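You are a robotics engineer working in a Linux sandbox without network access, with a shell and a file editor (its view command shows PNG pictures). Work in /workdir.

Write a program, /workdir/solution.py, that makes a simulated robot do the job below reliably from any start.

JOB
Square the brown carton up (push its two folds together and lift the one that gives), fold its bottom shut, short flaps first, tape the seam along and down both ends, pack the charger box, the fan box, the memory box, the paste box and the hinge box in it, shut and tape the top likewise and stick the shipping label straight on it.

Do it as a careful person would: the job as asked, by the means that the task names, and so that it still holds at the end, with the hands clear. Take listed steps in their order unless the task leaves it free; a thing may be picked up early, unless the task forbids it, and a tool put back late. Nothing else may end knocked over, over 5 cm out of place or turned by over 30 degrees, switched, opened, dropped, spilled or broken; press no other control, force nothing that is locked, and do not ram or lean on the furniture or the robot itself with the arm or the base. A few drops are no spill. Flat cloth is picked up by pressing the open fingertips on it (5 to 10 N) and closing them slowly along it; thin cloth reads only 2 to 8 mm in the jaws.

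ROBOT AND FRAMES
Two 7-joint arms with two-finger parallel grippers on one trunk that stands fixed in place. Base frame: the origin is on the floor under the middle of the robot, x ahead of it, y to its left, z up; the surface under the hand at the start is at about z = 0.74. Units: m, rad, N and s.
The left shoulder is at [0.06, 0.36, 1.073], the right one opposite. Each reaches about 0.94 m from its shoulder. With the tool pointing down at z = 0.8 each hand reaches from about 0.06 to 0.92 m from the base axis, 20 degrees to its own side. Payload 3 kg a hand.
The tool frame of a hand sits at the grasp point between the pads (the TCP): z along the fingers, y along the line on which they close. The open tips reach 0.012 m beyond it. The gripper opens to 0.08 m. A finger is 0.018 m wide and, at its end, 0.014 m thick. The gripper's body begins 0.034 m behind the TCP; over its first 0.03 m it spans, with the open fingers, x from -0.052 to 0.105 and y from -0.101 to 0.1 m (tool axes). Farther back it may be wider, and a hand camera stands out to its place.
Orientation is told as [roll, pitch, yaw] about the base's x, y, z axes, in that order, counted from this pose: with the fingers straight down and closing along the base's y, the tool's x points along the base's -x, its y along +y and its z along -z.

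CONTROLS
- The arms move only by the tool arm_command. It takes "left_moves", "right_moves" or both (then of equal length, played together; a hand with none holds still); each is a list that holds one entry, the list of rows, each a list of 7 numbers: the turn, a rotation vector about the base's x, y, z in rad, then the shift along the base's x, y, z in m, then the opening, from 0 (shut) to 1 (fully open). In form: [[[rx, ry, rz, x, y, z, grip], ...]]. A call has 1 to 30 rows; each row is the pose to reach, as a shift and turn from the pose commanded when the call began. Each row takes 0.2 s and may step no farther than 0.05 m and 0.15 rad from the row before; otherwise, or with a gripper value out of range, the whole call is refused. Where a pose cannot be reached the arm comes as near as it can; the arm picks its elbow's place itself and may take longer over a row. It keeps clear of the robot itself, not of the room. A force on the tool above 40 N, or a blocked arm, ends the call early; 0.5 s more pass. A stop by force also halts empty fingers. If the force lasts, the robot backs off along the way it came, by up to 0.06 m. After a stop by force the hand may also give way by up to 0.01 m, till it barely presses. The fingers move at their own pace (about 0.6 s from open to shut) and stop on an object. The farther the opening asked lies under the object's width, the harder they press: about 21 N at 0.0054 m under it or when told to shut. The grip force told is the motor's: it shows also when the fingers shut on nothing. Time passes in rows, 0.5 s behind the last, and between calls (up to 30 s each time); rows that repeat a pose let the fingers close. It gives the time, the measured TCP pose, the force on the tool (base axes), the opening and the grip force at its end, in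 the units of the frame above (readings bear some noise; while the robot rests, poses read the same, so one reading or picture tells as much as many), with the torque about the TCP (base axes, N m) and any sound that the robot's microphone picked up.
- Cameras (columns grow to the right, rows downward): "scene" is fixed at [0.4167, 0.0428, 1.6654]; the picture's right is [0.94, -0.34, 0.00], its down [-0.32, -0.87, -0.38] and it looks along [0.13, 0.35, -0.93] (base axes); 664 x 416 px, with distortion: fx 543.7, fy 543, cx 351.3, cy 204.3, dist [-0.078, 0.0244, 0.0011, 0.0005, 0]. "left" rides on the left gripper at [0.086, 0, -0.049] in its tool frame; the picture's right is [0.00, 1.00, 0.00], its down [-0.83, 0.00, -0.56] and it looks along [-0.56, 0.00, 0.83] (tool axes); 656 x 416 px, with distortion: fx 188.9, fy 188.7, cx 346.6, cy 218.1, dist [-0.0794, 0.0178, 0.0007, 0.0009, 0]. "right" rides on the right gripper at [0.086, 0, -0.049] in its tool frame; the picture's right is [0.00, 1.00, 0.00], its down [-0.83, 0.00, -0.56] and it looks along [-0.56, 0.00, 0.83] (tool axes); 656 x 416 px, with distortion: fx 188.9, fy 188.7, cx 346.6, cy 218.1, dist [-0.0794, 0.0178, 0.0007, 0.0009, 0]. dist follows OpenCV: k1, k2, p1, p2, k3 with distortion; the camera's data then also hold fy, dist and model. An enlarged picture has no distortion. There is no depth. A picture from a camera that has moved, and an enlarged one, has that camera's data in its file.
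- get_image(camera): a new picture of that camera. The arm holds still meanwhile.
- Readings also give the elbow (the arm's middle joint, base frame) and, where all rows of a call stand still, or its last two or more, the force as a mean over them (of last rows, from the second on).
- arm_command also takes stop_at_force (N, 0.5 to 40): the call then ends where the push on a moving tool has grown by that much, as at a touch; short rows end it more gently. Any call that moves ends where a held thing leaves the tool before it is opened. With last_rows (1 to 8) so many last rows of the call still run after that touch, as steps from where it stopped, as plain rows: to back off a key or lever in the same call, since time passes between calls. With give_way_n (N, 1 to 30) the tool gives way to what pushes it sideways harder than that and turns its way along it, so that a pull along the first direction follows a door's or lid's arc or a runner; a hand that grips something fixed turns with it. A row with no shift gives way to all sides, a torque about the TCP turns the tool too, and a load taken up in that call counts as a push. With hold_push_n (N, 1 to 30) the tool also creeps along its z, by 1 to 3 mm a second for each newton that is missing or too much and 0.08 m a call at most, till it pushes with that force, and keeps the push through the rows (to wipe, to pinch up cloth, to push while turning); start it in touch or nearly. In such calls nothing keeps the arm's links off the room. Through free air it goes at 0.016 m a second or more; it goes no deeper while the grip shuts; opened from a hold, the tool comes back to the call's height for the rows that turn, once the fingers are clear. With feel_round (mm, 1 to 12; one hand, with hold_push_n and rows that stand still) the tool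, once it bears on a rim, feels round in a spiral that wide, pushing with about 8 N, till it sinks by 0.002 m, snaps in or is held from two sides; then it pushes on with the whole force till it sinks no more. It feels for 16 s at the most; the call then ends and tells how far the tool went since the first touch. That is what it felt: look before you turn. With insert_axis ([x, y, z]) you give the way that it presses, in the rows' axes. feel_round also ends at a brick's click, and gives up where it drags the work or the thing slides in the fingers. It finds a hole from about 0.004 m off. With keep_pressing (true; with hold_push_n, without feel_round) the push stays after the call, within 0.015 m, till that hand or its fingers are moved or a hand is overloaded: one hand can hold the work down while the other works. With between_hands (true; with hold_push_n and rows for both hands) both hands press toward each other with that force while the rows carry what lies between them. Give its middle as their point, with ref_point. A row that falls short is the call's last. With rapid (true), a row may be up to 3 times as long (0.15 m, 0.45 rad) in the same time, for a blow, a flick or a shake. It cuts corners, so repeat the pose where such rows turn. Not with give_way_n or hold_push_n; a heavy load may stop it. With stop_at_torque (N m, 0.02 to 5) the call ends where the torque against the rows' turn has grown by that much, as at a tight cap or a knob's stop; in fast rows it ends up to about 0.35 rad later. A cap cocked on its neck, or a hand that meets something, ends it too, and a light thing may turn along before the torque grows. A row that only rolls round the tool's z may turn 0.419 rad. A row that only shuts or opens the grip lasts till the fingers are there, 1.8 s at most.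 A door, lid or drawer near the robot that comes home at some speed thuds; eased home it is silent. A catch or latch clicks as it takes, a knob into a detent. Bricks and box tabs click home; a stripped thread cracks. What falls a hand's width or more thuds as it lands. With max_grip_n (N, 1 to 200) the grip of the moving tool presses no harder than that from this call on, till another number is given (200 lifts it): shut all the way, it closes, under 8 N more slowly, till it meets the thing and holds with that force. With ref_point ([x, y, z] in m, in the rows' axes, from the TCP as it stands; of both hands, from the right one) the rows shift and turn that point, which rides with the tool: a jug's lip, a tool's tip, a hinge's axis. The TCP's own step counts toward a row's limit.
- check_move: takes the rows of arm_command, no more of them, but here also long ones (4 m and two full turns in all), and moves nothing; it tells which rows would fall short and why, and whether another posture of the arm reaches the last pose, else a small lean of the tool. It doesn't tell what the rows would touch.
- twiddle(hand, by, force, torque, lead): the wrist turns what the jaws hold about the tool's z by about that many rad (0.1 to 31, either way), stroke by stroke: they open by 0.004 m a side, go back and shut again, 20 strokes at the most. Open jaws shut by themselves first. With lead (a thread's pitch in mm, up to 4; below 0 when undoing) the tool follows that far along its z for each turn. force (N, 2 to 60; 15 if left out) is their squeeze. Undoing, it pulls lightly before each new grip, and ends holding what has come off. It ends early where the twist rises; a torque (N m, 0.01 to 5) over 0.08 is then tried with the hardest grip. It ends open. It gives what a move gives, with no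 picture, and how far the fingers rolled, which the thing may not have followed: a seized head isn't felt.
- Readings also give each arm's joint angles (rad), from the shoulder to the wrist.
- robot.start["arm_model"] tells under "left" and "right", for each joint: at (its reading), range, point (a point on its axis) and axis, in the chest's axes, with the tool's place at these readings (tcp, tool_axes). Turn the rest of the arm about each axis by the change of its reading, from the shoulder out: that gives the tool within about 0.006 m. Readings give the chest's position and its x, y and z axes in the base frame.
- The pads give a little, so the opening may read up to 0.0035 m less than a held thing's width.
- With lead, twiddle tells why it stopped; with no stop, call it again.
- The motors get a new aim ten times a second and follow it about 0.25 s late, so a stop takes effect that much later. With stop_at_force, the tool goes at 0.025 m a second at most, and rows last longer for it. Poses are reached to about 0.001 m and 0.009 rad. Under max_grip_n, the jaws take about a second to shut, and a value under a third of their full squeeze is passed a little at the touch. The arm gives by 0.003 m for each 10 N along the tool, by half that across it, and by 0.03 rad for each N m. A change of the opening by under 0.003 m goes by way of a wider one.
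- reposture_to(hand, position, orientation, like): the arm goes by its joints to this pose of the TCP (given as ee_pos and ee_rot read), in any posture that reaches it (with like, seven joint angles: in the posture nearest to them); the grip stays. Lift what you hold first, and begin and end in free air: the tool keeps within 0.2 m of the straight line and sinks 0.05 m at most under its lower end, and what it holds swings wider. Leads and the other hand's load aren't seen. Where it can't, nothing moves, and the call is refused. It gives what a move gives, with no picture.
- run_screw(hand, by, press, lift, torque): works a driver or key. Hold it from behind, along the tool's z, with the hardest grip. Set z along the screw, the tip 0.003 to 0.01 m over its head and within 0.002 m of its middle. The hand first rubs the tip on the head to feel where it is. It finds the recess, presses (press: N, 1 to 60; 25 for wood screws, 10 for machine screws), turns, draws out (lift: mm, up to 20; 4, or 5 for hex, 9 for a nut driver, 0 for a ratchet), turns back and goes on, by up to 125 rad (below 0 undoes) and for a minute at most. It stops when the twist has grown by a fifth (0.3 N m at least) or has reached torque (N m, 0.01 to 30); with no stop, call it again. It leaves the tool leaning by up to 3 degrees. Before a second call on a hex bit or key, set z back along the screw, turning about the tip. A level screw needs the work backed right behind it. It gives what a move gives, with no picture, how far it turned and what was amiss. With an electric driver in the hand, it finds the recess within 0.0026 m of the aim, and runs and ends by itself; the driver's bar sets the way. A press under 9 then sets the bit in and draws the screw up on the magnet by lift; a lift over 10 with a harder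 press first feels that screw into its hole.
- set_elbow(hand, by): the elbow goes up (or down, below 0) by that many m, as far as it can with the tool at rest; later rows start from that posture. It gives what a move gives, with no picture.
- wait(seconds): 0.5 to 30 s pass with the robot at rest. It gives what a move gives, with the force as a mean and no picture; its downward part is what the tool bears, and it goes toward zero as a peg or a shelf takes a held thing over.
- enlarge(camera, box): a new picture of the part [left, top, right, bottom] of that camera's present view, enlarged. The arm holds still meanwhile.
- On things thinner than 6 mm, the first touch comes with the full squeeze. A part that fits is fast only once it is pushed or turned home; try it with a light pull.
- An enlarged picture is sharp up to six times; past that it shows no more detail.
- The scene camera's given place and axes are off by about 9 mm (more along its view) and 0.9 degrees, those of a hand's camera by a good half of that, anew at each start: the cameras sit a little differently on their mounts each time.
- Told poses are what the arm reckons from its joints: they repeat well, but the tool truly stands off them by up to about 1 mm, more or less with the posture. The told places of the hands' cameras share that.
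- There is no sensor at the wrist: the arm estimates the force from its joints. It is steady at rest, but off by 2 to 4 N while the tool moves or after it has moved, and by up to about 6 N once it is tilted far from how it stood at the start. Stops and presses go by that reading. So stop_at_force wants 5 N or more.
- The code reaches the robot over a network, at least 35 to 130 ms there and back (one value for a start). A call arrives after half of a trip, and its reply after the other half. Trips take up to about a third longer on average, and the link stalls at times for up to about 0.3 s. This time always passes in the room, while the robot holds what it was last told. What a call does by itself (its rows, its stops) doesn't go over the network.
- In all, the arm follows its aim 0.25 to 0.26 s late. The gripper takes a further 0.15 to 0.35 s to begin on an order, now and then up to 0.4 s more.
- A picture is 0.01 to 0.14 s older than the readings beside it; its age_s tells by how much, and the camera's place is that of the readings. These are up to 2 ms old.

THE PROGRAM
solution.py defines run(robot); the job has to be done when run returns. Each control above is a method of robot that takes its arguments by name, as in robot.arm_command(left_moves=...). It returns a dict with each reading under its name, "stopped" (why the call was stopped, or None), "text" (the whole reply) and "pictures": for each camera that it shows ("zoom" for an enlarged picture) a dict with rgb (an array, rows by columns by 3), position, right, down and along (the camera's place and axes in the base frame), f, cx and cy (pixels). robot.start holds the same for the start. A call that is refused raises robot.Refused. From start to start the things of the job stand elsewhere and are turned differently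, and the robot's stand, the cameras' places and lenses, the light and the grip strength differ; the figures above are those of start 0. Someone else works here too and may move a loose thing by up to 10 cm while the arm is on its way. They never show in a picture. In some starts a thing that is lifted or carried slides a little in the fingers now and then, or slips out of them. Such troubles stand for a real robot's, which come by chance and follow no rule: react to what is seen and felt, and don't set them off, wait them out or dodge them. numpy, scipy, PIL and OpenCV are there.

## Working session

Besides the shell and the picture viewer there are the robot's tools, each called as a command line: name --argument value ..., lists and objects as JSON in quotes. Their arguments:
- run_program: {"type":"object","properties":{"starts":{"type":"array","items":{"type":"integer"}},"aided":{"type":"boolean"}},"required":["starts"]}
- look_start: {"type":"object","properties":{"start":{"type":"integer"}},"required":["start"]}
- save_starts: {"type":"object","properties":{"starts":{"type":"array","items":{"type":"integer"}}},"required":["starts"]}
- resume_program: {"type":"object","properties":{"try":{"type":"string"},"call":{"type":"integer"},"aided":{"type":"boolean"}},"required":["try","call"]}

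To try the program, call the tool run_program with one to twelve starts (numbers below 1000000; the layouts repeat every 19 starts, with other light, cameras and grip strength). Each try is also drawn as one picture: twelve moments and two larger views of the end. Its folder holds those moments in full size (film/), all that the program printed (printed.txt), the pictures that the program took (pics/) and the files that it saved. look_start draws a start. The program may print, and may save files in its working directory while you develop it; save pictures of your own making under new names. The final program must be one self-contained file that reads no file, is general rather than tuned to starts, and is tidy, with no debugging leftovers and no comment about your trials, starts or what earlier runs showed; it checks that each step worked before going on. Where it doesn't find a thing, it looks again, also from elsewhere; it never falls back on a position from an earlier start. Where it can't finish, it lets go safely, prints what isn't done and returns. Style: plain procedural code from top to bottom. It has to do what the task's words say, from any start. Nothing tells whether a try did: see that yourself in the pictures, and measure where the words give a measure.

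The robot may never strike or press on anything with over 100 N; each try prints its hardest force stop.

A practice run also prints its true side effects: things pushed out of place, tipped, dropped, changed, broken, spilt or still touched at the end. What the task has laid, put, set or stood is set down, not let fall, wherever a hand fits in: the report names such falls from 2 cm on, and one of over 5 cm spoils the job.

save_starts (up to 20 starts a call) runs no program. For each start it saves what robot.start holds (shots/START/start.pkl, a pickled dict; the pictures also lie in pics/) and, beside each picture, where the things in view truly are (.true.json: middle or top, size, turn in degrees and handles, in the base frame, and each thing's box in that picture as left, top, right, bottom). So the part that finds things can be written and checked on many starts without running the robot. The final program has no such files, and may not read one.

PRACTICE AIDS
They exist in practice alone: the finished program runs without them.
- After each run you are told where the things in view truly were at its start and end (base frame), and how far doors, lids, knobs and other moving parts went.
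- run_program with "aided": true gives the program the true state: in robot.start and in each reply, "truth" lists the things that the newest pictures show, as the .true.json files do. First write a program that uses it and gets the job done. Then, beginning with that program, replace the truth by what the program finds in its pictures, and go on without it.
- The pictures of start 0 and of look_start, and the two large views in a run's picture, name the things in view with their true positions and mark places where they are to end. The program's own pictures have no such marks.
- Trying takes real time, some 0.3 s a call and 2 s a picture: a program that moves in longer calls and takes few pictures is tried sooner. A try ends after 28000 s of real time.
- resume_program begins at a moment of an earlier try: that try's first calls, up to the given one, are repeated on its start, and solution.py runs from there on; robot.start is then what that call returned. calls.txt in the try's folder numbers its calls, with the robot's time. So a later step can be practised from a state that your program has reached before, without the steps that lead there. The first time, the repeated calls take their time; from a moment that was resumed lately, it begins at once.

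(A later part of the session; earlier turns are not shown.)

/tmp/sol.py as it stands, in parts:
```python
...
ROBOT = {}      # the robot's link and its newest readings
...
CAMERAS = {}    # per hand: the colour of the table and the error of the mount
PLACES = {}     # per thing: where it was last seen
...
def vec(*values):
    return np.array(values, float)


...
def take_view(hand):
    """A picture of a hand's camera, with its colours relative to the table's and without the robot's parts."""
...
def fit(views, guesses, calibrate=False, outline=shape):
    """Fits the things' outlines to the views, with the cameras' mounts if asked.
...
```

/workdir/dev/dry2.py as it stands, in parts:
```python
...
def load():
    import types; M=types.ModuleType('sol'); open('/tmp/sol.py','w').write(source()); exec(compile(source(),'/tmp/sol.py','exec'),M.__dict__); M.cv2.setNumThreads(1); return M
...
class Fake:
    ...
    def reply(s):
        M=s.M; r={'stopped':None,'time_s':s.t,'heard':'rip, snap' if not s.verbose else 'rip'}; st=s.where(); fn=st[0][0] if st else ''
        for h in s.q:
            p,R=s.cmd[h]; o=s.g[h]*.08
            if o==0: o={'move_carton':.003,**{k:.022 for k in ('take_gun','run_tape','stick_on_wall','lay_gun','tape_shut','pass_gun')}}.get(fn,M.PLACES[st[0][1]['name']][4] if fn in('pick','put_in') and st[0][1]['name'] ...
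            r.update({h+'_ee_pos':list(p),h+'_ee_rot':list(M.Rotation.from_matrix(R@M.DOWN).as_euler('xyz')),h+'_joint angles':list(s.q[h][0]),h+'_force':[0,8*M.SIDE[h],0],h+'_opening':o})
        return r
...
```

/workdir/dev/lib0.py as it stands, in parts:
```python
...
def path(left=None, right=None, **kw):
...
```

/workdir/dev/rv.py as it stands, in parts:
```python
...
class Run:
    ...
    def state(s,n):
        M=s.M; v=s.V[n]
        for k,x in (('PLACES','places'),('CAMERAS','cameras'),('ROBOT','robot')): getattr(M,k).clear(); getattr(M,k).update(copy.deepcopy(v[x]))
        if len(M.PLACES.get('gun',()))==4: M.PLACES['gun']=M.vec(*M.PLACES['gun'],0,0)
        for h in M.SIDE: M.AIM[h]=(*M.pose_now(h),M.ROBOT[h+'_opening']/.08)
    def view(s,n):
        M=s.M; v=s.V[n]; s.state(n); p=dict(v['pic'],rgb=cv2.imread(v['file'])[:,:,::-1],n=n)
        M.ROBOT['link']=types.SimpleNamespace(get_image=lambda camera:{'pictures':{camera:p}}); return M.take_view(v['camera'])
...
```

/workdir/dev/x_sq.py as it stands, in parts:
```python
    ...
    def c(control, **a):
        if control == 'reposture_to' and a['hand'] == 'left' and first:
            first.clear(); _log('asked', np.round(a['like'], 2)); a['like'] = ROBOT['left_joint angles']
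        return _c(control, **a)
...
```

```bash
cd /workdir; cut -c1-200 runs/080_start150/log.txt
```

```text
#44 t89 wait _patch:2 |l e(-115,58,-215) F(-1,-1,1) o4.6 |r e(-105,53,-211) F(1,1,-0) o3.5
JOB 1 square_up () at call 44
    plan_squaring ['(0.5050,0.1215,0.0)', {1: 1, -1: 1}] (cpu 5.4)
asked [ 0.6   0.03 -0.5   2.4   0.11  1.06 -1.51]
#45 t96 rp c:3 l q(0.1,0.0,0.0,2.4,0.1,1.1,-1.5) dq0.01
#46 t96 mv c:3 |l e(-0,-0,0) F(0,-1,0) o4.6 |r e(0,-0,0) F(-2,2,0) o3.5
#47 t98 mv c:3 |l e(-1,0,-0) F(-0,-0,-2) o4.6 |r e(0,-0,0) F(-0,1,-0) o3.5
#48 t100 rp c:3 l q(0.5,-0.2,-0.4,2.3,0.0,1.4,-1.4) dq0.03
#49 t101 mv c:3 |l e(-0,1,0) F(-0,-1,-0) o4.6 |r e(-0,-0,-0) F(-0,1,1) o3.5
#50 t102 mv c:3 |l e(-0,-0,-0) F(-0,1,0) o4.6 |r e(-1,-0,0) F(-1,1,2) o3.5
#51 t109 mv c:3 |l e(0,3,0) F(-2,10,0) o4.6 |r e(1,-4,0) F(-1,-8,2) o3.5
#52 t115 mv c:3 |l e(-0,0,1) F(-0,2,-2) o4.6 |r e(0,-1,1) F(0,-1,0) o3.5
#53 t122 mv c:3 |l e(0,0,0) F(-1,-0,0) o4.6 |r e(0,-1,0) F(0,-3,2) o3.5
#54 t126 mv c:3 |l e(3,8,0) F(3,14,0) o4.1 |r e(0,-6,-1) F(-3,-16,1) o3.0
#55 t137 wait c:3 |l e(3,8,0) F(3,14,0) o4.1 |r e(1,-6,-1) F(-3,-15,0) o3.0
#56 t143 mv c:3 |l e(-0,0,-0) F(-1,-1,0) o4.6 |r e(-0,-0,0) F(0,2,1) o3.5
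#57 t146 mv c:3 |l e(0,-0,-0) F(-0,-1,-0) o4.6 |r e(0,-0,0) F(-1,1,0) o3.5
#58 t148 rp c:3 l q(0.1,-0.1,0.0,2.0,0.0,1.2,-1.5) dq0.05
#59 t150 rp c:3 r q(0.4,0.1,0.1,1.8,-0.0,1.3,-1.1) dq0.11
#60 t152 mv c:3 |l e(0,0,-0) F(-1,-0,-1) o80.0 |r e(-0,-0,0) F(-1,1,0) o80.0
    fit bottom q27 (cpu 0.3)
    fit bottom q18 (cpu 0.3)
    locate False bottom (0.5250,0.0815,40.0,0.0,0.0,0.0,0.0,0.0) ERR(13,10) 0.0 bbf=0 btf=0 bw=79 fbf=0 lbf=0 lw=101 rbf=-0 rw=101 (cpu 0.7)
#63 t156 rp c:3 l q(0.0,-0.0,0.1,1.9,0.0,1.5,0.1) dq0.07
#64 t158 rp c:3 r q(0.4,0.2,0.1,1.7,0.1,1.5,0.4) dq0.04
#65 t159 mv c:3 |l e(0,0,0) F(-0,-0,0) o80.0 |r e(0,0,0) F(0,0,1) o80.0
    fit bottom q18 (cpu 0.6)
    fit bottom q21 (cpu 0.3)
    locate False bottom (0.5250,0.0815,40.0,0.0,0.0,0.0,0.0,0.0) ERR(13,10) 0.0 bbf=0 btf=0 bw=79 fbf=0 lbf=0 lw=101 rbf=-0 rw=101 (cpu 1.0)
#68 t162 rp c:3 l q(0.2,0.4,-0.0,1.4,-0.2,1.8,-0.3) dq0.03
#69 t164 rp c:3 r q(0.4,0.7,0.0,0.9,-0.1,2.0,-0.1) dq0.05
#70 t165 mv c:3 |l e(-0,0,-0) F(-1,1,1) o80.0 |r e(-0,-0,0) F(-2,2,1) o80.0
    fit bottom q19 (cpu 0.4)
    fit bottom q15 (cpu 0.5)
    locate False bottom (0.5250,0.0815,40.0,0.0,0.0,0.0,0.0,0.0) ERR(13,10) 0.0 bbf=0 bw=79 fbf=0 lbf=0 lw=101 rbf=-0 rw=101 (cpu 1.2)
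#73 t171 rp c:3 l q(0.0,0.1,0.1,1.9,-0.0,1.2,-2.7) dq0.08
#74 t175 rp c:3 r q(0.4,0.2,0.1,1.6,-0.0,1.3,-2.4) dq0.06
#75 t176 mv c:3 |l e(-0,0,0) F(-1,-0,-0) o80.0 |r e(0,0,-0) F(-1,2,0) o80.0
    fit bottom q17 (cpu 0.5)
    fit bottom q19 (cpu 0.7)
    locate False bottom (0.5250,0.0815,40.0,0.0,0.0,0.0,0.0,0.0) ERR(13,10) 0.0 bbf=0 bw=79 fbf=0 lbf=0 lw=101 rbf=-0 rw=101 (cpu 1.4)
TROUBLE find the bottom is not to be seen
#81 t179 wait c:3 |l e(-0,0,0) F(-2,-0,-0) o80.0 |r e(0,0,-0) F(-1,1,1) o80.0
#82 t180 mv c:3 |l e(0,0,0) F(-2,-0,-1) o80.0
#83 t181 mv c:3 |l e(0,0,0) F(-2,-0,-1) o80.0
#84 t182 mv c:3 |r e(0,0,0) F(-0,2,1) o80.0
#85 t183 mv c:3 |r e(0,-0,0) F(-0,2,1) o80.0
#86 t186 rp c:3 r q(0.4,0.1,0.0,1.8,-0.0,1.3,-1.1) dq0.02
#87 t188 rp c:3 l q(0.0,-0.1,0.1,2.0,0.0,1.2,-1.5) dq0.07
#88 t189 mv c:3 |l e(-0,0,0) F(-1,0,-2) o80.0 |r e(0,-0,-0) F(-0,1,0) o80.0
    fit bottom q28 (cpu 0.2)
    fit bottom q15 (cpu 0.2)
    locate False bottom (0.5250,0.0815,40.0,0.0,0.0,0.0,0.0,0.0) ERR(13,10) 0.0 bbf=0 btf=0 bw=79 fbf=0 lbf=0 lw=101 rbf=-0 rw=101 (cpu 0.5)
#91 t193 rp c:3 l q(-0.0,-0.0,0.1,1.9,0.0,1.5,0.1) dq0.11
#92 t196 rp c:3 r q(0.5,0.2,-0.0,1.7,0.1,1.5,0.4) dq0.05
#93 t196 mv c:3 |l e(1,-0,-0) F(-1,-0,-1) o80.0 |r e(-0,1,0) F(0,0,1) o80.0
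    fit bottom q20 (cpu 0.4)
    fit bottom q19 (cpu 0.3)
    locate False bottom (0.5250,0.0815,40.0,0.0,0.0,0.0,0.0,0.0) ERR(13,10) 0.0 bbf=0 btf=0 bw=79 fbf=0 lbf=0 lw=101 rbf=-0 rw=101 (cpu 0.9)
#96 t199 rp c:3 l q(0.2,0.4,0.0,1.4,-0.2,1.8,-0.3) dq0.05
#97 t201 rp c:3 r q(0.4,0.7,0.0,1.0,-0.0,2.0,-0.1) dq0.01
#98 t202 mv c:3 |l e(-0,0,0) F(0,-1,1) o80.0 |r e(-0,0,0) F(1,1,1) o80.0
    fit bottom q16 (cpu 0.5)
    fit bottom q15 (cpu 0.4)
    locate False bottom (0.5250,0.0815,40.0,0.0,0.0,0.0,0.0,0.0) ERR(13,10) 0.0 bbf=0 bw=79 fbf=0 lbf=0 lw=101 rbf=-0 rw=101 (cpu 1.1)
#101 t208 rp c:3 l q(-0.0,0.1,0.1,1.8,-0.0,1.2,-2.7) dq0.11
#102 t212 rp c:3 r q(0.4,0.2,0.1,1.6,-0.0,1.3,-2.4) dq0.06
#103 t212 mv c:3 |l e(0,0,-0) F(-0,0,-1) o80.0 |r e(-0,0,0) F(1,0,0) o80.0
    fit bottom q18 (cpu 0.6)
    fit bottom q18 (cpu 0.8)
    locate False bottom (0.5250,0.0815,40.0,0.0,0.0,0.0,0.0,0.0) ERR(13,10) 0.0 bbf=0 bw=79 fbf=0 lbf=0 lw=101 rbf=-0 rw=101 (cpu 1.7)
TROUBLE find the bottom is not to be seen
#109 t216 wait c:3 |l e(0,0,-0) F(-1,1,-1) o80.0 |r e(-0,0,0) F(1,0,0) o80.0
#110 t217 mv c:3 |l e(0,0,0) F(-1,1,-1) o80.0
#111 t218 mv c:3 |l e(0,0,0) F(-1,1,-1) o80.0
#112 t219 mv c:3 |r e(0,0,0) F(1,0,0) o80.0
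#113 t220 mv c:3 |r e(0,0,0) F(1,0,0) o80.0
#114 t223 rp c:3 r q(0.4,0.1,0.0,1.8,-0.0,1.3,-1.1) dq0.02
#115 t225 rp c:3 l q(-0.0,-0.1,0.1,2.0,0.0,1.2,-1.5) dq0.10
#116 t226 mv c:3 |l e(0,0,-1) F(-0,1,0) o80.0 |r e(-0,0,-0) F(-2,0,0) o80.0
    fit bottom q23 (cpu 0.2)
    fit bottom q14 (cpu 0.3)
    locate False bottom (0.5250,0.0815,40.0,0.0,0.0,0.0,0.0,0.0) ERR(13,10) 0.0 bbf=0 btf=0 bw=79 fbf=0 lbf=0 lw=101 rbf=-0 rw=101 (cpu 0.6)
#119 t230 rp c:3 l q(-0.0,-0.0,0.1,1.9,0.0,1.5,0.1) dq0.14
#120 t233 rp c:3 r q(0.5,0.2,-0.0,1.7,0.1,1.5,0.4) dq0.05
#121 t234 mv c:3 |l e(-0,-0,-0) F(-0,1,-1) o80.0 |r e(-0,-0,-0) F(-2,1,2) o80.0
    fit bottom q17 (cpu 0.5)
    fit bottom q8 (cpu 0.5)
    locate False bottom (0.5250,0.0815,40.0,0.0,0.0,0.0,0.0,0.0) ERR(13,10) 0.0 bbf=0 btf=0 bw=79 fbf=0 lbf=0 lw=101 rbf=-0 rw=101 (cpu 1.1)
#124 t237 rp c:3 l q(0.2,0.4,-0.0,1.4,-0.2,1.8,-0.3) dq0.01
#125 t239 rp c:3 r q(0.4,0.7,0.0,1.0,-0.1,2.0,-0.1) dq0.02
#126 t240 mv c:3 |l e(0,0,-0) F(0,0,-0) o80.0 |r e(0,-0,-0) F(-0,2,0) o80.0
    fit bottom q16 (cpu 0.5)
    fit bottom q15 (cpu 0.5)
    locate False bottom (0.5250,0.0815,40.0,0.0,0.0,0.0,0.0,0.0) ERR(13,10) 0.0 bbf=0 bw=79 fbf=0 lbf=0 lw=101 rbf=-0 rw=101 (cpu 1.2)
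#129 t245 rp c:3 l q(0.0,0.1,0.1,1.8,-0.0,1.2,-2.7) dq0.06
#130 t249 rp c:3 r q(0.4,0.2,0.0,1.6,-0.0,1.3,-2.4) dq0.04
#131 t250 mv c:3 |l e(-1,-0,0) F(0,2,-1) o80.0 |r e(0,0,0) F(0,1,-0) o80.0
    fit bottom q19 (cpu 0.6)
    fit bottom q19 (cpu 0.6)
    locate False bottom (0.5250,0.0815,40.0,0.0,0.0,0.0,0.0,0.0) ERR(13,10) 0.0 bbf=0 bw=79 fbf=0 lbf=0 lw=101 rbf=-0 rw=101 (cpu 1.5)
TROUBLE find the bottom is not to be seen
#137 t254 wait c:3 |l e(-1,-0,0) F(0,2,-2) o80.0 |r e(0,0,0) F(-0,1,-0) o80.0
#138 t255 mv c:3 |l e(0,0,0) F(0,2,-1) o80.0
#139 t255 mv c:3 |l e(0,0,0) F(0,2,-1) o80.0
#140 t256 mv c:3 |r e(0,0,0) F(-1,1,-0) o80.0
#141 t257 mv c:3 |r e(0,0,0) F(-0,1,-0) o80.0
#142 t260 rp c:3 r q(0.5,0.1,-0.0,1.8,0.0,1.3,-1.1) dq0.00
#143 t262 rp c:3 l q(0.0,-0.1,0.1,2.0,0.0,1.2,-1.5) dq0.06
#144 t263 mv c:3 |l e(0,-0,-0) F(-1,-1,-2) o80.0 |r e(-0,0,0) F(0,1,-0) o80.0
    fit bottom q26 (cpu 0.2)
    fit bottom q12 (cpu 0.3)
    locate False bottom (0.5250,0.0815,40.0,0.0,0.0,0.0,0.0,0.0) ERR(13,10) 0.0 bbf=0 btf=0 bw=79 fbf=0 lbf=0 lw=101 rbf=-0 rw=101 (cpu 0.5)
#147 t267 rp c:3 l q(0.0,-0.0,0.1,1.9,0.0,1.5,0.1) dq0.09
#148 t270 rp c:3 r q(0.5,0.2,-0.1,1.7,0.1,1.5,0.4) dq0.05
#149 t271 mv c:3 |l e(-0,0,-0) F(-0,0,0) o80.0 |r e(0,-0,-0) F(-0,2,1) o80.0
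    fit bottom q16 (cpu 0.7)
    fit bottom q8 (cpu 0.3)
    locate False bottom (0.5250,0.0815,40.0,0.0,0.0,0.0,0.0,0.0) ERR(13,10) 0.0 bbf=0 btf=0 bw=79 fbf=0 lbf=0 lw=101 rbf=-0 rw=101 (cpu 1.2)
#152 t274 rp c:3 l q(0.2,0.4,-0.0,1.4,-0.2,1.8,-0.4) dq0.02
#153 t276 rp c:3 r q(0.4,0.7,-0.0,1.0,-0.0,2.0,-0.1) dq0.00
#154 t277 mv c:3 |l e(-0,0,0) F(-1,-1,-0) o80.0 |r e(0,1,-0) F(0,1,2) o80.0
    fit bottom q16 (cpu 0.4)
    fit bottom q14 (cpu 0.5)
    locate False bottom (0.5250,0.0815,40.0,0.0,0.0,0.0,0.0,0.0) ERR(13,10) 0.0 bbf=0 bw=79 fbf=0 lbf=0 lw=101 rbf=-0 rw=101 (cpu 1.1)
#157 t282 rp c:3 l q(0.1,0.1,0.0,1.8,-0.0,1.2,-2.7) dq0.05
#158 t286 rp c:3 r q(0.4,0.2,0.1,1.6,-0.0,1.3,-2.4) dq0.07
#159 t287 mv c:3 |l e(0,0,0) F(-0,-0,-1) o80.0 |r e(-0,0,0) F(0,1,0) o80.0
    fit bottom q18 (cpu 0.7)
    fit bottom q19 (cpu 0.6)
    locate False bottom (0.5250,0.0815,40.0,0.0,0.0,0.0,0.0,0.0) ERR(13,10) 0.0 bbf=0 bw=79 fbf=0 lbf=0 lw=101 rbf=-0 rw=101 (cpu 1.5)
TROUBLE find the bottom is not to be seen
#165 t291 wait c:3 |l e(0,0,0) F(0,-0,-1) o80.0 |r e(-0,0,0) F(0,1,-0) o80.0
#166 t292 mv c:3 |l e(0,0,0) F(-0,-0,-0) o80.0
#167 t292 mv c:3 |l e(0,0,0) F(-0,-0,-0) o80.0
#168 t294 mv c:3 |r e(0,0,0) F(0,1,0) o80.0
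#169 t294 mv c:3 |r e(0,0,0) F(0,1,0) o80.0
#170 t297 rp c:3 r q(0.4,0.1,0.0,1.8,-0.0,1.3,-1.1) dq0.03
#171 t299 rp c:3 l q(0.1,-0.1,0.1,2.0,0.0,1.2,-1.5) dq0.06
#172 t300 mv c:3 |l e(-0,0,-0) F(-1,-0,-1) o80.0 |r e(1,0,0) F(-1,2,0) o80.0
    fit bottom q23 (cpu 0.3)
    fit bottom q12 (cpu 0.3)
    locate False bottom (0.5250,0.0815,40.0,0.0,0.0,0.0,0.0,0.0) ERR(13,10) 0.0 bbf=0 btf=0 bw=79 fbf=0 lbf=0 lw=101 rbf=-0 rw=101 (cpu 0.6)
#175 t304 rp c:3 l q(0.0,-0.0,0.1,1.9,0.0,1.5,0.1) dq0.08
#176 t307 rp c:3 r q(0.5,0.2,-0.0,1.7,0.1,1.5,0.4) dq0.04
#177 t308 mv c:3 |l e(0,0,-0) F(0,-0,-0) o80.0 |r e(0,-0,-0) F(-0,1,2) o80.0
    fit bottom q19 (cpu 0.4)
    fit bottom q7 (cpu 0.5)
    locate False bottom (0.5250,0.0815,40.0,0.0,0.0,0.0,0.0,0.0) ERR(13,10) 0.0 bbf=0 btf=0 bw=79 fbf=0 lbf=0 lw=101 rbf=-0 rw=101 (cpu 1.1)
#180 t311 rp c:3 l q(0.2,0.4,0.0,1.4,-0.2,1.8,-0.3) dq0.05
#181 t313 rp c:3 r q(0.4,0.7,0.0,1.0,-0.1,2.0,-0.1) dq0.03
#182 t314 mv c:3 |l e(-0,-0,0) F(-0,-1,0) o80.0 |r e(-0,-0,0) F(-0,1,1) o80.0
    fit bottom q17 (cpu 0.5)
    fit bottom q15 (cpu 0.5)
    locate False bottom (0.5250,0.0815,40.0,0.0,0.0,0.0,0.0,0.0) ERR(13,10) 0.0 bbf=0 bw=79 fbf=0 lbf=0 lw=101 rbf=-0 rw=101 (cpu 1.2)
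#185 t319 rp c:3 l q(0.0,0.1,0.1,1.8,-0.0,1.2,-2.7) dq0.10
#186 t323 rp c:3 r q(0.4,0.2,0.1,1.6,-0.0,1.3,-2.4) dq0.06
#187 t324 mv c:3 |l e(-0,0,0) F(-0,0,-2) o80.0 |r e(0,0,-0) F(0,1,0) o80.0
    fit bottom q18 (cpu 0.7)
    fit bottom q18 (cpu 0.6)
    locate False bottom (0.5250,0.0815,40.0,0.0,0.0,0.0,0.0,0.0) ERR(13,10) 0.0 bbf=0 bw=79 fbf=0 lbf=0 lw=101 rbf=-0 rw=101 (cpu 1.5)
TROUBLE find the bottom is not to be seen
#193 t328 wait c:3 |l e(-0,0,0) F(-0,1,-2) o80.0 |r e(0,-0,-0) F(0,0,-0) o80.0
#194 t329 mv c:3 |l e(0,0,0) F(-0,1,-2) o80.0
#195 t330 mv c:3 |l e(0,-0,0) F(-1,1,-1) o80.0
#196 t331 mv c:3 |r e(0,-0,0) F(0,0,0) o80.0
#197 t332 mv c:3 |r e(0,0,0) F(0,1,-0) o80.0
#198 t334 rp c:3 r q(0.5,0.1,0.0,1.8,-0.0,1.3,-1.1) dq0.01
#199 t337 rp c:3 l q(0.0,-0.1,0.1,2.0,0.0,1.2,-1.5) dq0.09
#200 t338 mv c:3 |l e(-0,1,-1) F(-1,-0,-0) o80.0 |r e(0,-0,-0) F(-1,0,2) o80.0
    fit bottom q28 (cpu 0.2)
    fit bottom q16 (cpu 0.3)
    locate False bottom (0.5250,0.0815,40.0,0.0,0.0,0.0,0.0,0.0) ERR(13,10) 0.0 bbf=0 btf=0 bw=79 fbf=0 lbf=0 lw=101 rbf=-0 rw=101 (cpu 0.6)
#203 t342 rp c:3 l q(-0.0,-0.0,0.1,1.9,0.0,1.5,0.1) dq0.13
#204 t344 rp c:3 r q(0.5,0.2,-0.0,1.7,0.1,1.5,0.4) dq0.05
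#205 t345 mv c:3 |l e(-0,0,-0) F(-1,-0,0) o80.0 |r e(-0,-0,-0) F(-1,1,1) o80.0
    fit bottom q19 (cpu 0.4)
    fit bottom q20 (cpu 0.4)
    locate False bottom (0.5250,0.0815,40.0,0.0,0.0,0.0,0.0,0.0) ERR(13,10) 0.0 bbf=0 btf=0 bw=79 fbf=0 lbf=0 lw=101 rbf=-0 rw=101 (cpu 0.9)
#208 t348 rp c:3 l q(0.2,0.4,-0.0,1.4,-0.2,1.8,-0.4) dq0.01
#209 t350 rp c:3 r q(0.4,0.7,0.0,1.0,-0.0,2.0,-0.1) dq0.01
#210 t351 mv c:3 |l e(-0,0,-0) F(-1,-1,0) o80.0 |r e(-0,-0,-0) F(-1,1,1) o80.0
    fit bottom q17 (cpu 0.4)
    fit bottom q15 (cpu 0.5)
    locate False bottom (0.5250,0.0815,40.0,0.0,0.0,0.0,0.0,0.0) ERR(13,10) 0.0 bbf=0 bw=79 fbf=0 lbf=0 lw=101 rbf=-0 rw=101 (cpu 1.1)
#213 t356 rp c:3 l q(0.0,0.1,0.1,1.8,-0.0,1.2,-2.7) dq0.05
#214 t360 rp c:3 r q(0.4,0.2,0.1,1.6,-0.0,1.3,-2.4) dq0.06
#215 t361 mv c:3 |l e(0,0,0) F(-1,0,-0) o80.0 |r e(-0,-0,0) F(-0,1,-0) o80.0
    fit bottom q20 (cpu 0.5)
    fit bottom q19 (cpu 0.5)
    locate False bottom (0.5250,0.0815,40.0,0.0,0.0,0.0,0.0,0.0) ERR(13,10) 0.0 bbf=0 bw=79 fbf=0 lbf=0 lw=101 rbf=-0 rw=101 (cpu 1.2)
TROUBLE find the bottom is not to be seen
#221 t365 wait c:3 |l e(0,0,0) F(-0,0,-1) o80.0 |r e(-0,-0,0) F(-1,1,-1) o80.0
#222 t366 mv c:3 |l e(0,0,0) F(-0,0,-0) o80.0
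#223 t366 mv c:3 |l e(0,0,0) F(-0,0,-0) o80.0
#224 t368 mv c:3 |r e(0,0,0) F(-1,1,-1) o80.0
#225 t368 mv c:3 |r e(0,0,0) F(-1,2,-1) o80.0
#226 t371 rp c:3 l q(0.0,-0.1,0.1,2.0,0.0,1.2,-1.5) dq0.06
#227 t374 rp c:3 r q(0.4,0.1,0.0,1.8,-0.0,1.3,-1.1) dq0.02
#228 t374 mv c:3 |l e(-0,0,-0) F(-1,1,-1) o80.0 |r e(0,-0,-0) F(1,1,1) o80.0
    fit bottom q27 (cpu 0.2)
    fit bottom q13 (cpu 0.2)
    locate False bottom (0.5250,0.0815,40.0,0.0,0.0,0.0,0.0,0.0) ERR(13,10) 0.0 bbf=0 btf=0 bw=79 fbf=0 lbf=0 lw=101 rbf=-0 rw=101 (cpu 0.5)
#231 t378 rp c:3 l q(0.0,-0.0,0.1,1.9,0.0,1.5,0.1) dq0.09
#232 t381 rp c:3 r q(0.5,0.2,-0.0,1.7,0.1,1.5,0.4) dq0.04
#233 t382 mv c:3 |l e(0,0,1) F(-0,-0,0) o80.0 |r e(0,-0,-0) F(-0,1,0) o80.0
    fit bottom q18 (cpu 0.4)
    fit bottom q8 (cpu 0.4)
    locate False bottom (0.5250,0.0815,40.0,0.0,0.0,0.0,0.0,0.0) ERR(13,10) 0.0 bbf=0 btf=0 bw=79 fbf=0 lbf=0 lw=101 rbf=-0 rw=101 (cpu 1.0)
#236 t385 rp c:3 l q(0.2,0.4,0.0,1.4,-0.2,1.8,-0.3) dq0.05
#237 t387 rp c:3 r q(0.4,0.7,0.0,1.0,-0.0,2.0,-0.1) dq0.02
#238 t388 mv c:3 |l e(0,0,-0) F(-0,0,1) o80.0 |r e(0,0,0) F(-2,2,1) o80.0
    fit bottom q16 (cpu 0.5)
    fit bottom q16 (cpu 0.5)
    locate False bottom (0.5250,0.0815,40.0,0.0,0.0,0.0,0.0,0.0) ERR(13,10) 0.0 bbf=0 bw=79 fbf=0 lbf=0 lw=101 rbf=-0 rw=101 (cpu 1.2)
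#241 t393 rp c:3 l q(0.0,0.1,0.1,1.8,-0.0,1.2,-2.7) dq0.08
#242 t397 rp c:3 r q(0.4,0.2,0.0,1.6,0.0,1.3,-2.4) dq0.01
#243 t398 mv c:3 |l e(0,-0,-0) F(1,0,-0) o80.0 |r e(-0,0,0) F(-1,1,0) o80.0
    fit bottom q20 (cpu 0.5)
    fit bottom q21 (cpu 0.6)
    locate False bottom (0.5250,0.0815,40.0,0.0,0.0,0.0,0.0,0.0) ERR(13,10) 0.0 bbf=0 bw=79 fbf=0 lbf=0 lw=101 rbf=-0 rw=101 (cpu 1.3)
TROUBLE find the bottom is not to be seen
#249 t402 wait c:3 |l e(0,-0,-0) F(1,0,-0) o80.0 |r e(0,0,0) F(-1,1,1) o80.0
#250 t402 mv c:3 |l e(0,0,0) F(1,0,-1) o80.0
#251 t403 mv c:3 |l e(0,0,0) F(1,0,-1) o80.0
#252 t404 mv c:3 |r e(-0,0,0) F(-1,1,0) o80.0
#253 t405 mv c:3 |r e(0,-0,0) F(-1,1,1) o80.0
#254 t408 rp c:3 r q(0.5,0.1,-0.0,1.8,0.0,1.3,-1.1) dq0.03
#255 t410 rp c:3 l q(0.0,-0.1,0.1,2.0,0.0,1.2,-1.5) dq0.09
#256 t411 mv c:3 |l e(0,0,0) F(-1,0,-0) o80.0 |r e(0,-0,-0) F(-1,2,1) o80.0
    fit bottom q22 (cpu 0.3)
    fit bottom q13 (cpu 0.3)
    locate False bottom (0.5250,0.0815,40.0,0.0,0.0,0.0,0.0,0.0) ERR(13,10) 0.0 bbf=0 btf=0 bw=79 fbf=0 lbf=0 lw=101 rbf=-0 rw=101 (cpu 0.6)
#259 t415 rp c:3 l q(-0.0,-0.0,0.1,1.9,0.0,1.5,0.1) dq0.11
#260 t418 rp c:3 r q(0.4,0.2,0.0,1.7,0.1,1.5,0.4) dq0.02
#261 t419 mv c:3 |l e(0,0,0) F(-2,2,-2) o80.0 |r e(-1,-0,0) F(-0,2,1) o80.0
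    fit bottom q19 (cpu 0.4)
    fit bottom q7 (cpu 0.6)
    locate False bottom (0.5250,0.0815,40.0,0.0,0.0,0.0,0.0,0.0) ERR(13,10) 0.0 bbf=0 btf=0 bw=79 fbf=0 lbf=0 lw=101 rbf=-0 rw=101 (cpu 1.2)
#264 t422 rp c:3 l q(0.2,0.4,-0.0,1.4,-0.2,1.8,-0.4) dq0.01
#265 t424 rp c:3 r q(0.4,0.7,0.0,1.0,-0.1,2.0,-0.1) dq0.02
#266 t425 mv c:3 |l e(0,0,0) F(-2,0,-0) o80.0 |r e(0,0,-0) F(-2,2,1) o80.0
    fit bottom q15 (cpu 0.5)
    fit bottom q15 (cpu 0.5)
    locate False bottom (0.5250,0.0815,40.0,0.0,0.0,0.0,0.0,0.0) ERR(13,10) 0.0 bbf=0 bw=79 fbf=0 lbf=0 lw=101 rbf=-0 rw=101 (cpu 1.2)
#269 t430 rp c:3 l q(0.0,0.1,0.1,1.8,-0.0,1.2,-2.7) dq0.08
#270 t434 rp c:3 r q(0.4,0.2,0.1,1.6,-0.0,1.3,-2.4) dq0.06
#271 t435 mv c:3 |l e(0,0,0) F(1,-0,0) o80.0 |r e(-0,-0,-0) F(-0,1,0) o80.0
    fit bottom q18 (cpu 0.9)
    fit bottom q19 (cpu 0.5)
    locate False bottom (0.5250,0.0815,40.0,0.0,0.0,0.0,0.0,0.0) ERR(13,10) 0.0 bbf=0 bw=79 fbf=0 lbf=0 lw=101 rbf=-0 rw=101 (cpu 1.7)
TROUBLE find the bottom is not to be seen
#277 t439 wait c:3 |l e(0,0,0) F(1,-1,0) o80.0 |r e(-0,-0,-0) F(-0,1,0) o80.0
#278 t440 mv c:3 |l e(0,0,0) F(0,-0,1) o80.0
#279 t441 mv c:3 |l e(0,0,0) F(1,-0,1) o80.0
#280 t442 mv c:3 |r e(0,0,0) F(-0,1,0) o80.0
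#281 t443 mv c:3 |r e(0,-0,0) F(-0,1,0) o80.0
#282 t445 rp c:3 r q(0.4,0.1,0.0,1.8,-0.0,1.3,-1.1) dq0.02
#283 t448 rp c:3 l q(0.0,-0.1,0.1,2.0,0.0,1.2,-1.5) dq0.07
#284 t449 mv c:3 |l e(1,0,0) F(-0,1,-1) o80.0 |r e(-0,1,-0) F(-1,1,1) o80.0
    fit bottom q26 (cpu 0.3)
    fit bottom q15 (cpu 0.2)
    locate False bottom (0.5250,0.0815,40.0,0.0,0.0,0.0,0.0,0.0) ERR(13,10) 0.0 bbf=0 btf=0 bw=79 fbf=0 lbf=0 lw=101 rbf=-0 rw=101 (cpu 0.6)
#287 t452 rp c:3 l q(-0.0,-0.0,0.1,1.9,0.0,1.5,0.1) dq0.11
#288 t455 rp c:3 r q(0.5,0.2,-0.0,1.7,0.1,1.5,0.4) dq0.05
#289 t456 mv c:3 |l e(0,-0,0) F(-1,-0,1) o80.0 |r e(-0,-0,0) F(-0,2,1) o80.0
    fit bottom q20 (cpu 0.4)
    fit bottom q20 (cpu 0.3)
    locate False bottom (0.5250,0.0815,40.0,0.0,0.0,0.0,0.0,0.0) ERR(13,10) 0.0 bbf=0 btf=0 bw=79 fbf=0 lbf=0 lw=101 rbf=-0 rw=101 (cpu 0.9)
#292 t459 rp c:3 l q(0.2,0.4,0.0,1.4,-0.2,1.8,-0.3) dq0.03
#293 t461 rp c:3 r q(0.4,0.7,0.0,0.9,-0.0,2.0,-0.1) dq0.02
#294 t462 mv c:3 |l e(-0,0,-0) F(0,0,-0) o80.0 |r e(-0,0,0) F(-2,2,0) o80.0
    fit bottom q17 (cpu 0.6)
    fit bottom q14 (cpu 0.5)
    locate False bottom (0.5250,0.0815,40.0,0.0,0.0,0.0,0.0,0.0) ERR(13,10) 0.0 bbf=0 bw=79 fbf=0 lbf=0 lw=101 rbf=-0 rw=101 (cpu 1.4)
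#297 t468 rp c:3 l q(0.0,0.1,0.1,1.8,-0.0,1.2,-2.7) dq0.08
#298 t472 rp c:3 r q(0.4,0.2,0.1,1.6,-0.0,1.3,-2.4) dq0.07
#299 t472 mv c:3 |l e(0,-0,-0) F(0,-0,0) o80.0 |r e(0,0,0) F(-1,0,0) o80.0
    fit bottom q20 (cpu 0.5)
    fit bottom q19 (cpu 0.6)
    locate False bottom (0.5250,0.0815,40.0,0.0,0.0,0.0,0.0,0.0) ERR(13,10) 0.0 bbf=0 bw=79 fbf=0 lbf=0 lw=101 rbf=-0 rw=101 (cpu 1.4)
TROUBLE find the bottom is not to be seen
#305 t476 wait c:3 |l e(0,-0,-0) F(0,-0,-0) o80.0 |r e(0,0,0) F(-1,0,0) o80.0
#306 t477 mv c:3 |l e(0,0,0) F(0,-0,-0) o80.0
#307 t478 mv c:3 |l e(0,0,0) F(0,-0,0) o80.0
#308 t479 mv c:3 |r e(0,0,0) F(-1,0,1) o80.0
#309 t480 mv c:3 |r e(0,0,0) F(-1,0,1) o80.0
    END 1 bbf=0 bw=79 fbf=0 lbf=0 lw=101 rbf=-0 rw=101
RETURNED job 1
```

```bash
cd /workdir; python3 dev/build.py final; sed -n 1,200p dev/sol/40_vision.py
```

```text
1758 lines


# ---------------------------------------------------------------- seeing

# Bounds of log(red / green), log(green / blue) and log(brightness), each less the table's.
COLOURS = {
    "table": ((-0.06, -0.065, -9), (0.075, 0.12, 9)),
    "flat": ((0.075, 0.0, -9), (0.27, 0.36, 9)),
    "bottom": ((0.075, 0.0, -9), (0.5, 0.8, 9)),
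    "top": ((0.075, 0.0, -9), (0.5, 0.8, 9)),
    "gun": ((0.23, -9, -9), (9, 9, 9)),
    "label": ((-0.12, -0.22, -0.5), (0.02, -0.065, 9)),
    "leaflet": ((-0.12, -0.22, -0.7), (0.02, -0.055, 9)),
    "charger": ((-0.13, -0.23, -1.0), (0.03, -0.06, 9)),
    "memory": ((-9, -0.14, -9), (-0.12, 9, 9)),
    "fan": ((-9, -9, -9), (-0.06, -0.25, 9)),
    "hinge": ((-0.08, 0.33, -9), (0.2, 9, 9)),
    "paste": ((0.26, 0.06, -9), (0.7, 9, 9)),
}


def project(view, points, mount=None):
    """Pixels of points in a view, allowing for the error of the camera's mount."""
    mount = CAMERAS[view["hand"]]["mount"] if mount is None else mount
    seen = ((points - view["position"]) @ view["axes"] - mount[:3]) @ turn(mount[3:], 1)
    depth = np.maximum(seen[..., 2], 1e-3)
    x, y = np.clip(seen[..., 0] / depth, -3, 3), np.clip(seen[..., 1] / depth, -3, 3)
    k1, k2, p1, p2, k3 = view["dist"]
    r = x * x + y * y
    scale = 1 + r * (k1 + r * (k2 + r * k3))
    return np.stack([view["cx"] + view["f"] * (x * scale + 2 * p1 * x * y + p2 * (r + 2 * x * x)),
                     view["cy"] + view["fy"] * (y * scale + 2 * p2 * x * y + p1 * (r + 2 * y * y))], -1)


def sample(image, pixels):
    flat = pixels.reshape(-1, pixels.shape[-2], 2).astype(np.float32)
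    return cv2.remap(image, flat, None, cv2.INTER_LINEAR).reshape(pixels.shape[:-1] + image.shape[2:])


def table_grid(middle, reach, cell, height=0.0):
    steps = np.arange(-round(reach / cell), round(reach / cell) + 1) * cell
    return vec(middle[0], middle[1], TABLE + height) + steps[:, None, None] * X + steps[None, :, None] * Y


def paint(view, parts):
    """The mask of the pixels that the parts cover."""
    mask = np.zeros(view["rgb"].shape[:2], np.uint8)
    for part in parts:
        cv2.fillConvexPoly(mask, cv2.convexHull(np.round(16 * project(view, part)).astype(np.int32)), 1, shift=4)
    return mask


def take_view(hand):
    """A picture of a hand's camera, with its colours relative to the table's and without the robot's parts."""
    view = dict(ROBOT["link"].get_image(camera=hand)["pictures"][hand], hand=hand)
    view["axes"] = np.column_stack([view["right"], view["down"], view["along"]])
    view.setdefault("dist", np.zeros(5))
    view.setdefault("fy", view["f"])
    view["rgb"] = cv2.GaussianBlur(np.asarray(view["rgb"], np.float32), (0, 0), 0.7)
    camera = CAMERAS.setdefault(hand, {"mount": np.zeros(6)})

    parts = []
    for name in SIDE:
        position, tool = pose_now(name)
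        gap = ROBOT[name + "_opening"] / 2
        fingers = [block((0, side * (gap + out), z), size) for side in (1, -1) for out, z, size in
                   ((0.007, 0.001, (0.023, 0.02, 0.028)), (0.02, -0.026, (0.024, 0.03, 0.026)))]
        parts += [position + finger @ tool.T for finger in fingers]
        if name != hand:
            for ball, radius in zip(arm_balls(name, joints_now(name))[0], ARMS[name]["radius"]):
                if (ball - view["position"]) @ view["axes"][:, 2] > 2 * radius:
                    parts.append(block(ball, 1.8 * radius))
    view["free"] = 1 - paint(view, parts).astype(np.float32)
    view["free"][-45:] = 0

    logs = np.log(view["rgb"] + 8)
    colour = np.dstack([logs[..., :2] - logs[..., 1:], logs.mean(2)])
    if "table" not in camera:
        camera["table"] = table_colour(view, colour)
    view["colour"] = colour - camera["table"]
    return view


def table_colour(view, colour):
    """The commonest colour on the table that is a little yellower than the room's greys."""
    def commonest(colours):
        counts, *edges = np.histogram2d(*colours[:, :2].T, bins=100, range=[(-0.5, 0.5)] * 2)
        peak = np.unravel_index(cv2.GaussianBlur(counts, (0, 0), 1.5).argmax(), counts.shape)
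        middle = [edge[i] + 0.005 for edge, i in zip(edges, peak)]
        return np.median(colours[np.abs(colours[:, :2] - middle).max(1) < 0.03], axis=0)

    grey = commonest(colour[-25:].reshape(-1, 3))
    pixels = project(view, table_grid(view["position"] + 0.3 * X, 0.35, 0.005))
    colours = sample(colour, pixels)[sample(view["free"], pixels) > 0.9]
    return commonest(colours[(np.abs(colours - grey - (0.06, 0.16, 0)) < (0.07, 0.08, 9)).all(1)])


def likeness(view, name):
    """Per pixel: 1 where it has the thing's colour, -1 where not, 0 where the robot hides it."""
    if name not in view:
        low, high = COLOURS[name]
        depth = np.minimum(view["colour"] - low, high - view["colour"]).min(2)
        view[name] = (np.clip(depth / 0.035, -1, 1) * view["free"]).astype(np.float32)
    return view[name]


def lookalikes(name):
    """The parts of other things that have a box's colour."""
    if name not in BOXES:
        return []
    return [*shape("gun", PLACES["gun"]), *shape("label", PLACES["label"]),
            at(PLACES["leaflet"], leaflet_part(LEAFLET[1]))]


def search(views, name, guess, reach, yaws):
    """The place near a guess where the thing's outline best covers its colour, and only that."""
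    corners = np.vstack(shape(name, guess))
    radius = np.linalg.norm(corners[:, :2] - guess[:2], axis=1).max() + np.ptp(corners[:, 2])
    cell = 0.003 if radius < 0.1 else 0.006
    height = corners[:, 2].mean() - TABLE
    grid = table_grid(guess, reach + radius + 0.03, cell, height)
    patch = table_grid(guess, radius + 0.03, cell, height)
    scores = 0
    for view in views:
        plan = sample(np.where(paint(view, lookalikes(name)), -1, likeness(view, name)), project(view, grid))
        pixels = project(view, patch)
        matches = []
        for yaw in yaws:
            inside = sample(paint(view, shape(name, vec(*guess[:2], yaw, *guess[3:]))), pixels)
            rim = cv2.dilate(inside, np.ones((7, 7), np.uint8)) - inside
            stencil = inside / max(inside.sum(), 1) - rim / max(rim.sum(), 1)
            matches.append(cv2.matchTemplate(plan, stencil.astype(np.float32), cv2.TM_CCORR))
        scores = scores + np.array(matches)
    spots = grid[len(patch) // 2:-(len(patch) // 2), len(patch) // 2:-(len(patch) // 2), :2]
    scores[:, (np.abs(spots - PLACES["table"][:2]) > vec(*TABLE_SIZE) / 2 + (0, 0.1 * (name in LIFTED))).any(2)] = -np.inf
    k, i, j = np.unravel_index(scores.argmax(), scores.shape)
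    return vec(*spots[i, j], yaws[k], *guess[3:])


def match_outline(view, name, parts, span):
    """Pairs points of the parts' outline with edges of the thing's colour up to span pixels away.

    Gives each point's weights on the corners, its outward normal, its edge's pixel and the edge's strength.
    """
    count, first = sum(map(len, parts)), 0
    weights, normals = [], []
    for part in parts:
        pixels = project(view, part).astype(np.float32)
        hull = cv2.convexHull(pixels, returnPoints=False)[:, 0]
        for a, b in zip(hull, np.roll(hull, -1)):
            along = pixels[b] - pixels[a]
            n = int(min(np.hypot(*along) / 3, 16))
            for share in (np.arange(n) + 0.5) / max(n, 1):
                weights.append(np.bincount([first + a, first + b], [1 - share, share], count))
                normals.append(vec(along[1], -along[0]) / np.hypot(*along))
        first += len(part)
    weights, normals = np.reshape(weights, (-1, count)), np.reshape(normals, (-1, 2))
    if not len(weights):
        return weights, normals, normals, np.zeros(0)
    pixels = project(view, weights @ np.vstack(parts))
    offsets = np.arange(-span - 2, span + 2.1, 0.5)
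    lines = pixels[:, None] + offsets[:, None] * normals[:, None]
    like, rgb = sample(likeness(view, name), lines), sample(view["rgb"], lines)
    drop = np.maximum(like[:, :-8] + like[:, 2:-6] - like[:, 6:-2] - like[:, 8:], 0) / 4
    edge = drop * np.linalg.norm(rgb[:, 5:-3] - rgb[:, 3:-5], axis=2)
    offsets = offsets[4:-4]
    best = offsets[(drop * (1 - 0.3 * np.abs(offsets) / span)).argmax(1)]
    edge = edge ** 2 * (np.abs(offsets - best[:, None]) <= 2) + 1e-9
    found = pixels + normals * (edge @ offsets / edge.sum(1))[:, None]
    outer = sample(paint(view, parts), pixels + 2.5 * normals) == 0
    keep = outer & (sample(view["free"], lines).min(1) > 0.9)
    return weights[keep], normals[keep], found[keep], drop.max(1)[keep]


def fit(views, guesses, calibrate=False, outline=shape):
    """Fits the things' outlines to the views, with the cameras' mounts if asked.

    Gives, per thing, its place and the share of its outline that lies on an edge of its colour.
    """
    state = dict(guesses, **{hand: camera["mount"] for hand, camera in CAMERAS.items()})
    loose = dict.fromkeys(HINGE, (3, 8, 8, 8, 8)) | ({"gun": (15, 15, 0.02)} if "gun" in LIFTED else {})
    spread = {name: vec(0.03, 0.03, 15, *loose.get(name, 0 * place[3:])) for name, place in guesses.items()}
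    spread.update({hand: calibrate * vec(0.005, 0.005, 0.005, 0.5, 0.5, 0.5) for hand in CAMERAS})
    start, scale = np.concatenate(list(state.values())), np.concatenate([spread[key] for key in state])
    cuts = np.cumsum([len(value) for value in state.values()])[:-1]

    def unpack(change):
        values = start.copy()
        values[scale > 0] += change * scale[scale > 0]
        return dict(zip(state, np.split(values, cuts)))

    def misses(change):
        now = unpack(change)
        corners = {name: np.vstack(outline(name, now[name])) for name in guesses}
        return [np.sum((project(view, weights @ corners[name], now[view["hand"]]) - found) * normals, axis=1)
                for view, name, weights, normals, found, _ in pairs]

    change = np.zeros(np.count_nonzero(scale))
    for span in (12, 8, 4, 3):
        now = unpack(change)
```

```bash
cd /workdir; cat > /tmp/c.py <<'E'
import sys,json; sys.path.insert(0,'/workdir/dev')
from rv import *
R=Run('080_start150'); M=R.M; R.state(61); print('borrowed',{h:c['table'] for h,c in M.CAMERAS.items()})
def ext(f,h):
    p={k:(np.array(v) if isinstance(v,list) else v) for k,v in json.load(open(f+'.json')).items()}; p['rgb']=cv2.imread(f+'.png')[:,:,::-1]
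    M.ROBOT['link']=types.SimpleNamespace(get_image=lambda camera:{'pictures':{camera:p}}); return M.take_view(h)
M.CAMERAS.clear(); P='/workdir/runs/077_start150/pics/'
ext(P+'016_left','left'); ext(P+'017_right','right'); own=copy.deepcopy(M.CAMERAS); print('own',{h:c['table'] for h,c in own.items()})
for n in (61,62): R.V[n]['cameras']=own
vs=[R.view(61),R.view(62)]; print(M.fit(vs,{'bottom':M.PLACES['bottom']}))
vs=[ext(P+'071_left','left'),ext(P+'072_right','right')]
for g in (M.PLACES['bottom'],M.vec(.52,.054,64,45,0,0,0,0)): print(M.fit(vs,{'bottom':g}))
E
python3 /tmp/c.py; sed -i "s/'tape_shut','pass_gun'/'tape_shut','use_gun','tape_runs','feel_slide','pass_gun'/; s/'rip, snap' if not s.verbose else 'rip'/'rip '*6/" dev/dry2.py; time STOP=tape_shut python3 dev/dry2.py 0,4,17,7
```

```text
borrowed {'left': array([0.123, 0.236, 4.94 ], dtype=float32), 'right': array([0.108, 0.228, 4.847], dtype=float32)}
own {'left': array([0.006, 0.191, 4.819], dtype=float32), 'right': array([0.025, 0.131, 5.001], dtype=float32)}
{'bottom': (array([  0.52 ,   0.084,  41.968, -11.094,  -2.448,  -4.381,  -2.861,   1.036]), np.float64(0.8520710059171598))}
{'bottom': (array([ 0.522,  0.064, 48.239,  1.597,  2.301, -5.089, -4.472,  0.766]), np.float64(0.21008403361344538))}
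{'bottom': (array([ 0.504,  0.075, 62.563, 58.437,  0.014,  2.943, 20.843,  0.282]), np.float64(0.5626822157434402))}
== 0: 65 calls, 190 s sim, cpu 25
  (0.080,-0.060,-12)-1+1 (0.115,-0.060,12)
== 4: 65 calls, 185 s sim, cpu 25
  (0.050,-0.040,0)+1+1 (0.115,-0.025,12)
== 17: 66 calls, 190 s sim, cpu 24
  take_postures:~: l.hand/wall 3
  (0.050,-0.040,0)+1+1 (0.115,-0.100,0)
== 7: 66 calls, 187 s sim, cpu 24
  (0.050,-0.100,0)+1+1 (0.115,-0.025,12)
real	0m48.643s
user	1m32.091s
sys	0m4.123s
```

```bash
cd /workdir; python3 dev/build.py final; cp -r dev/sol /tmp/sol_081; cp solution.py /tmp/solution_081.py; grep -c "DEV TAIL" solution.py
```

```text
1758 lines
0
```

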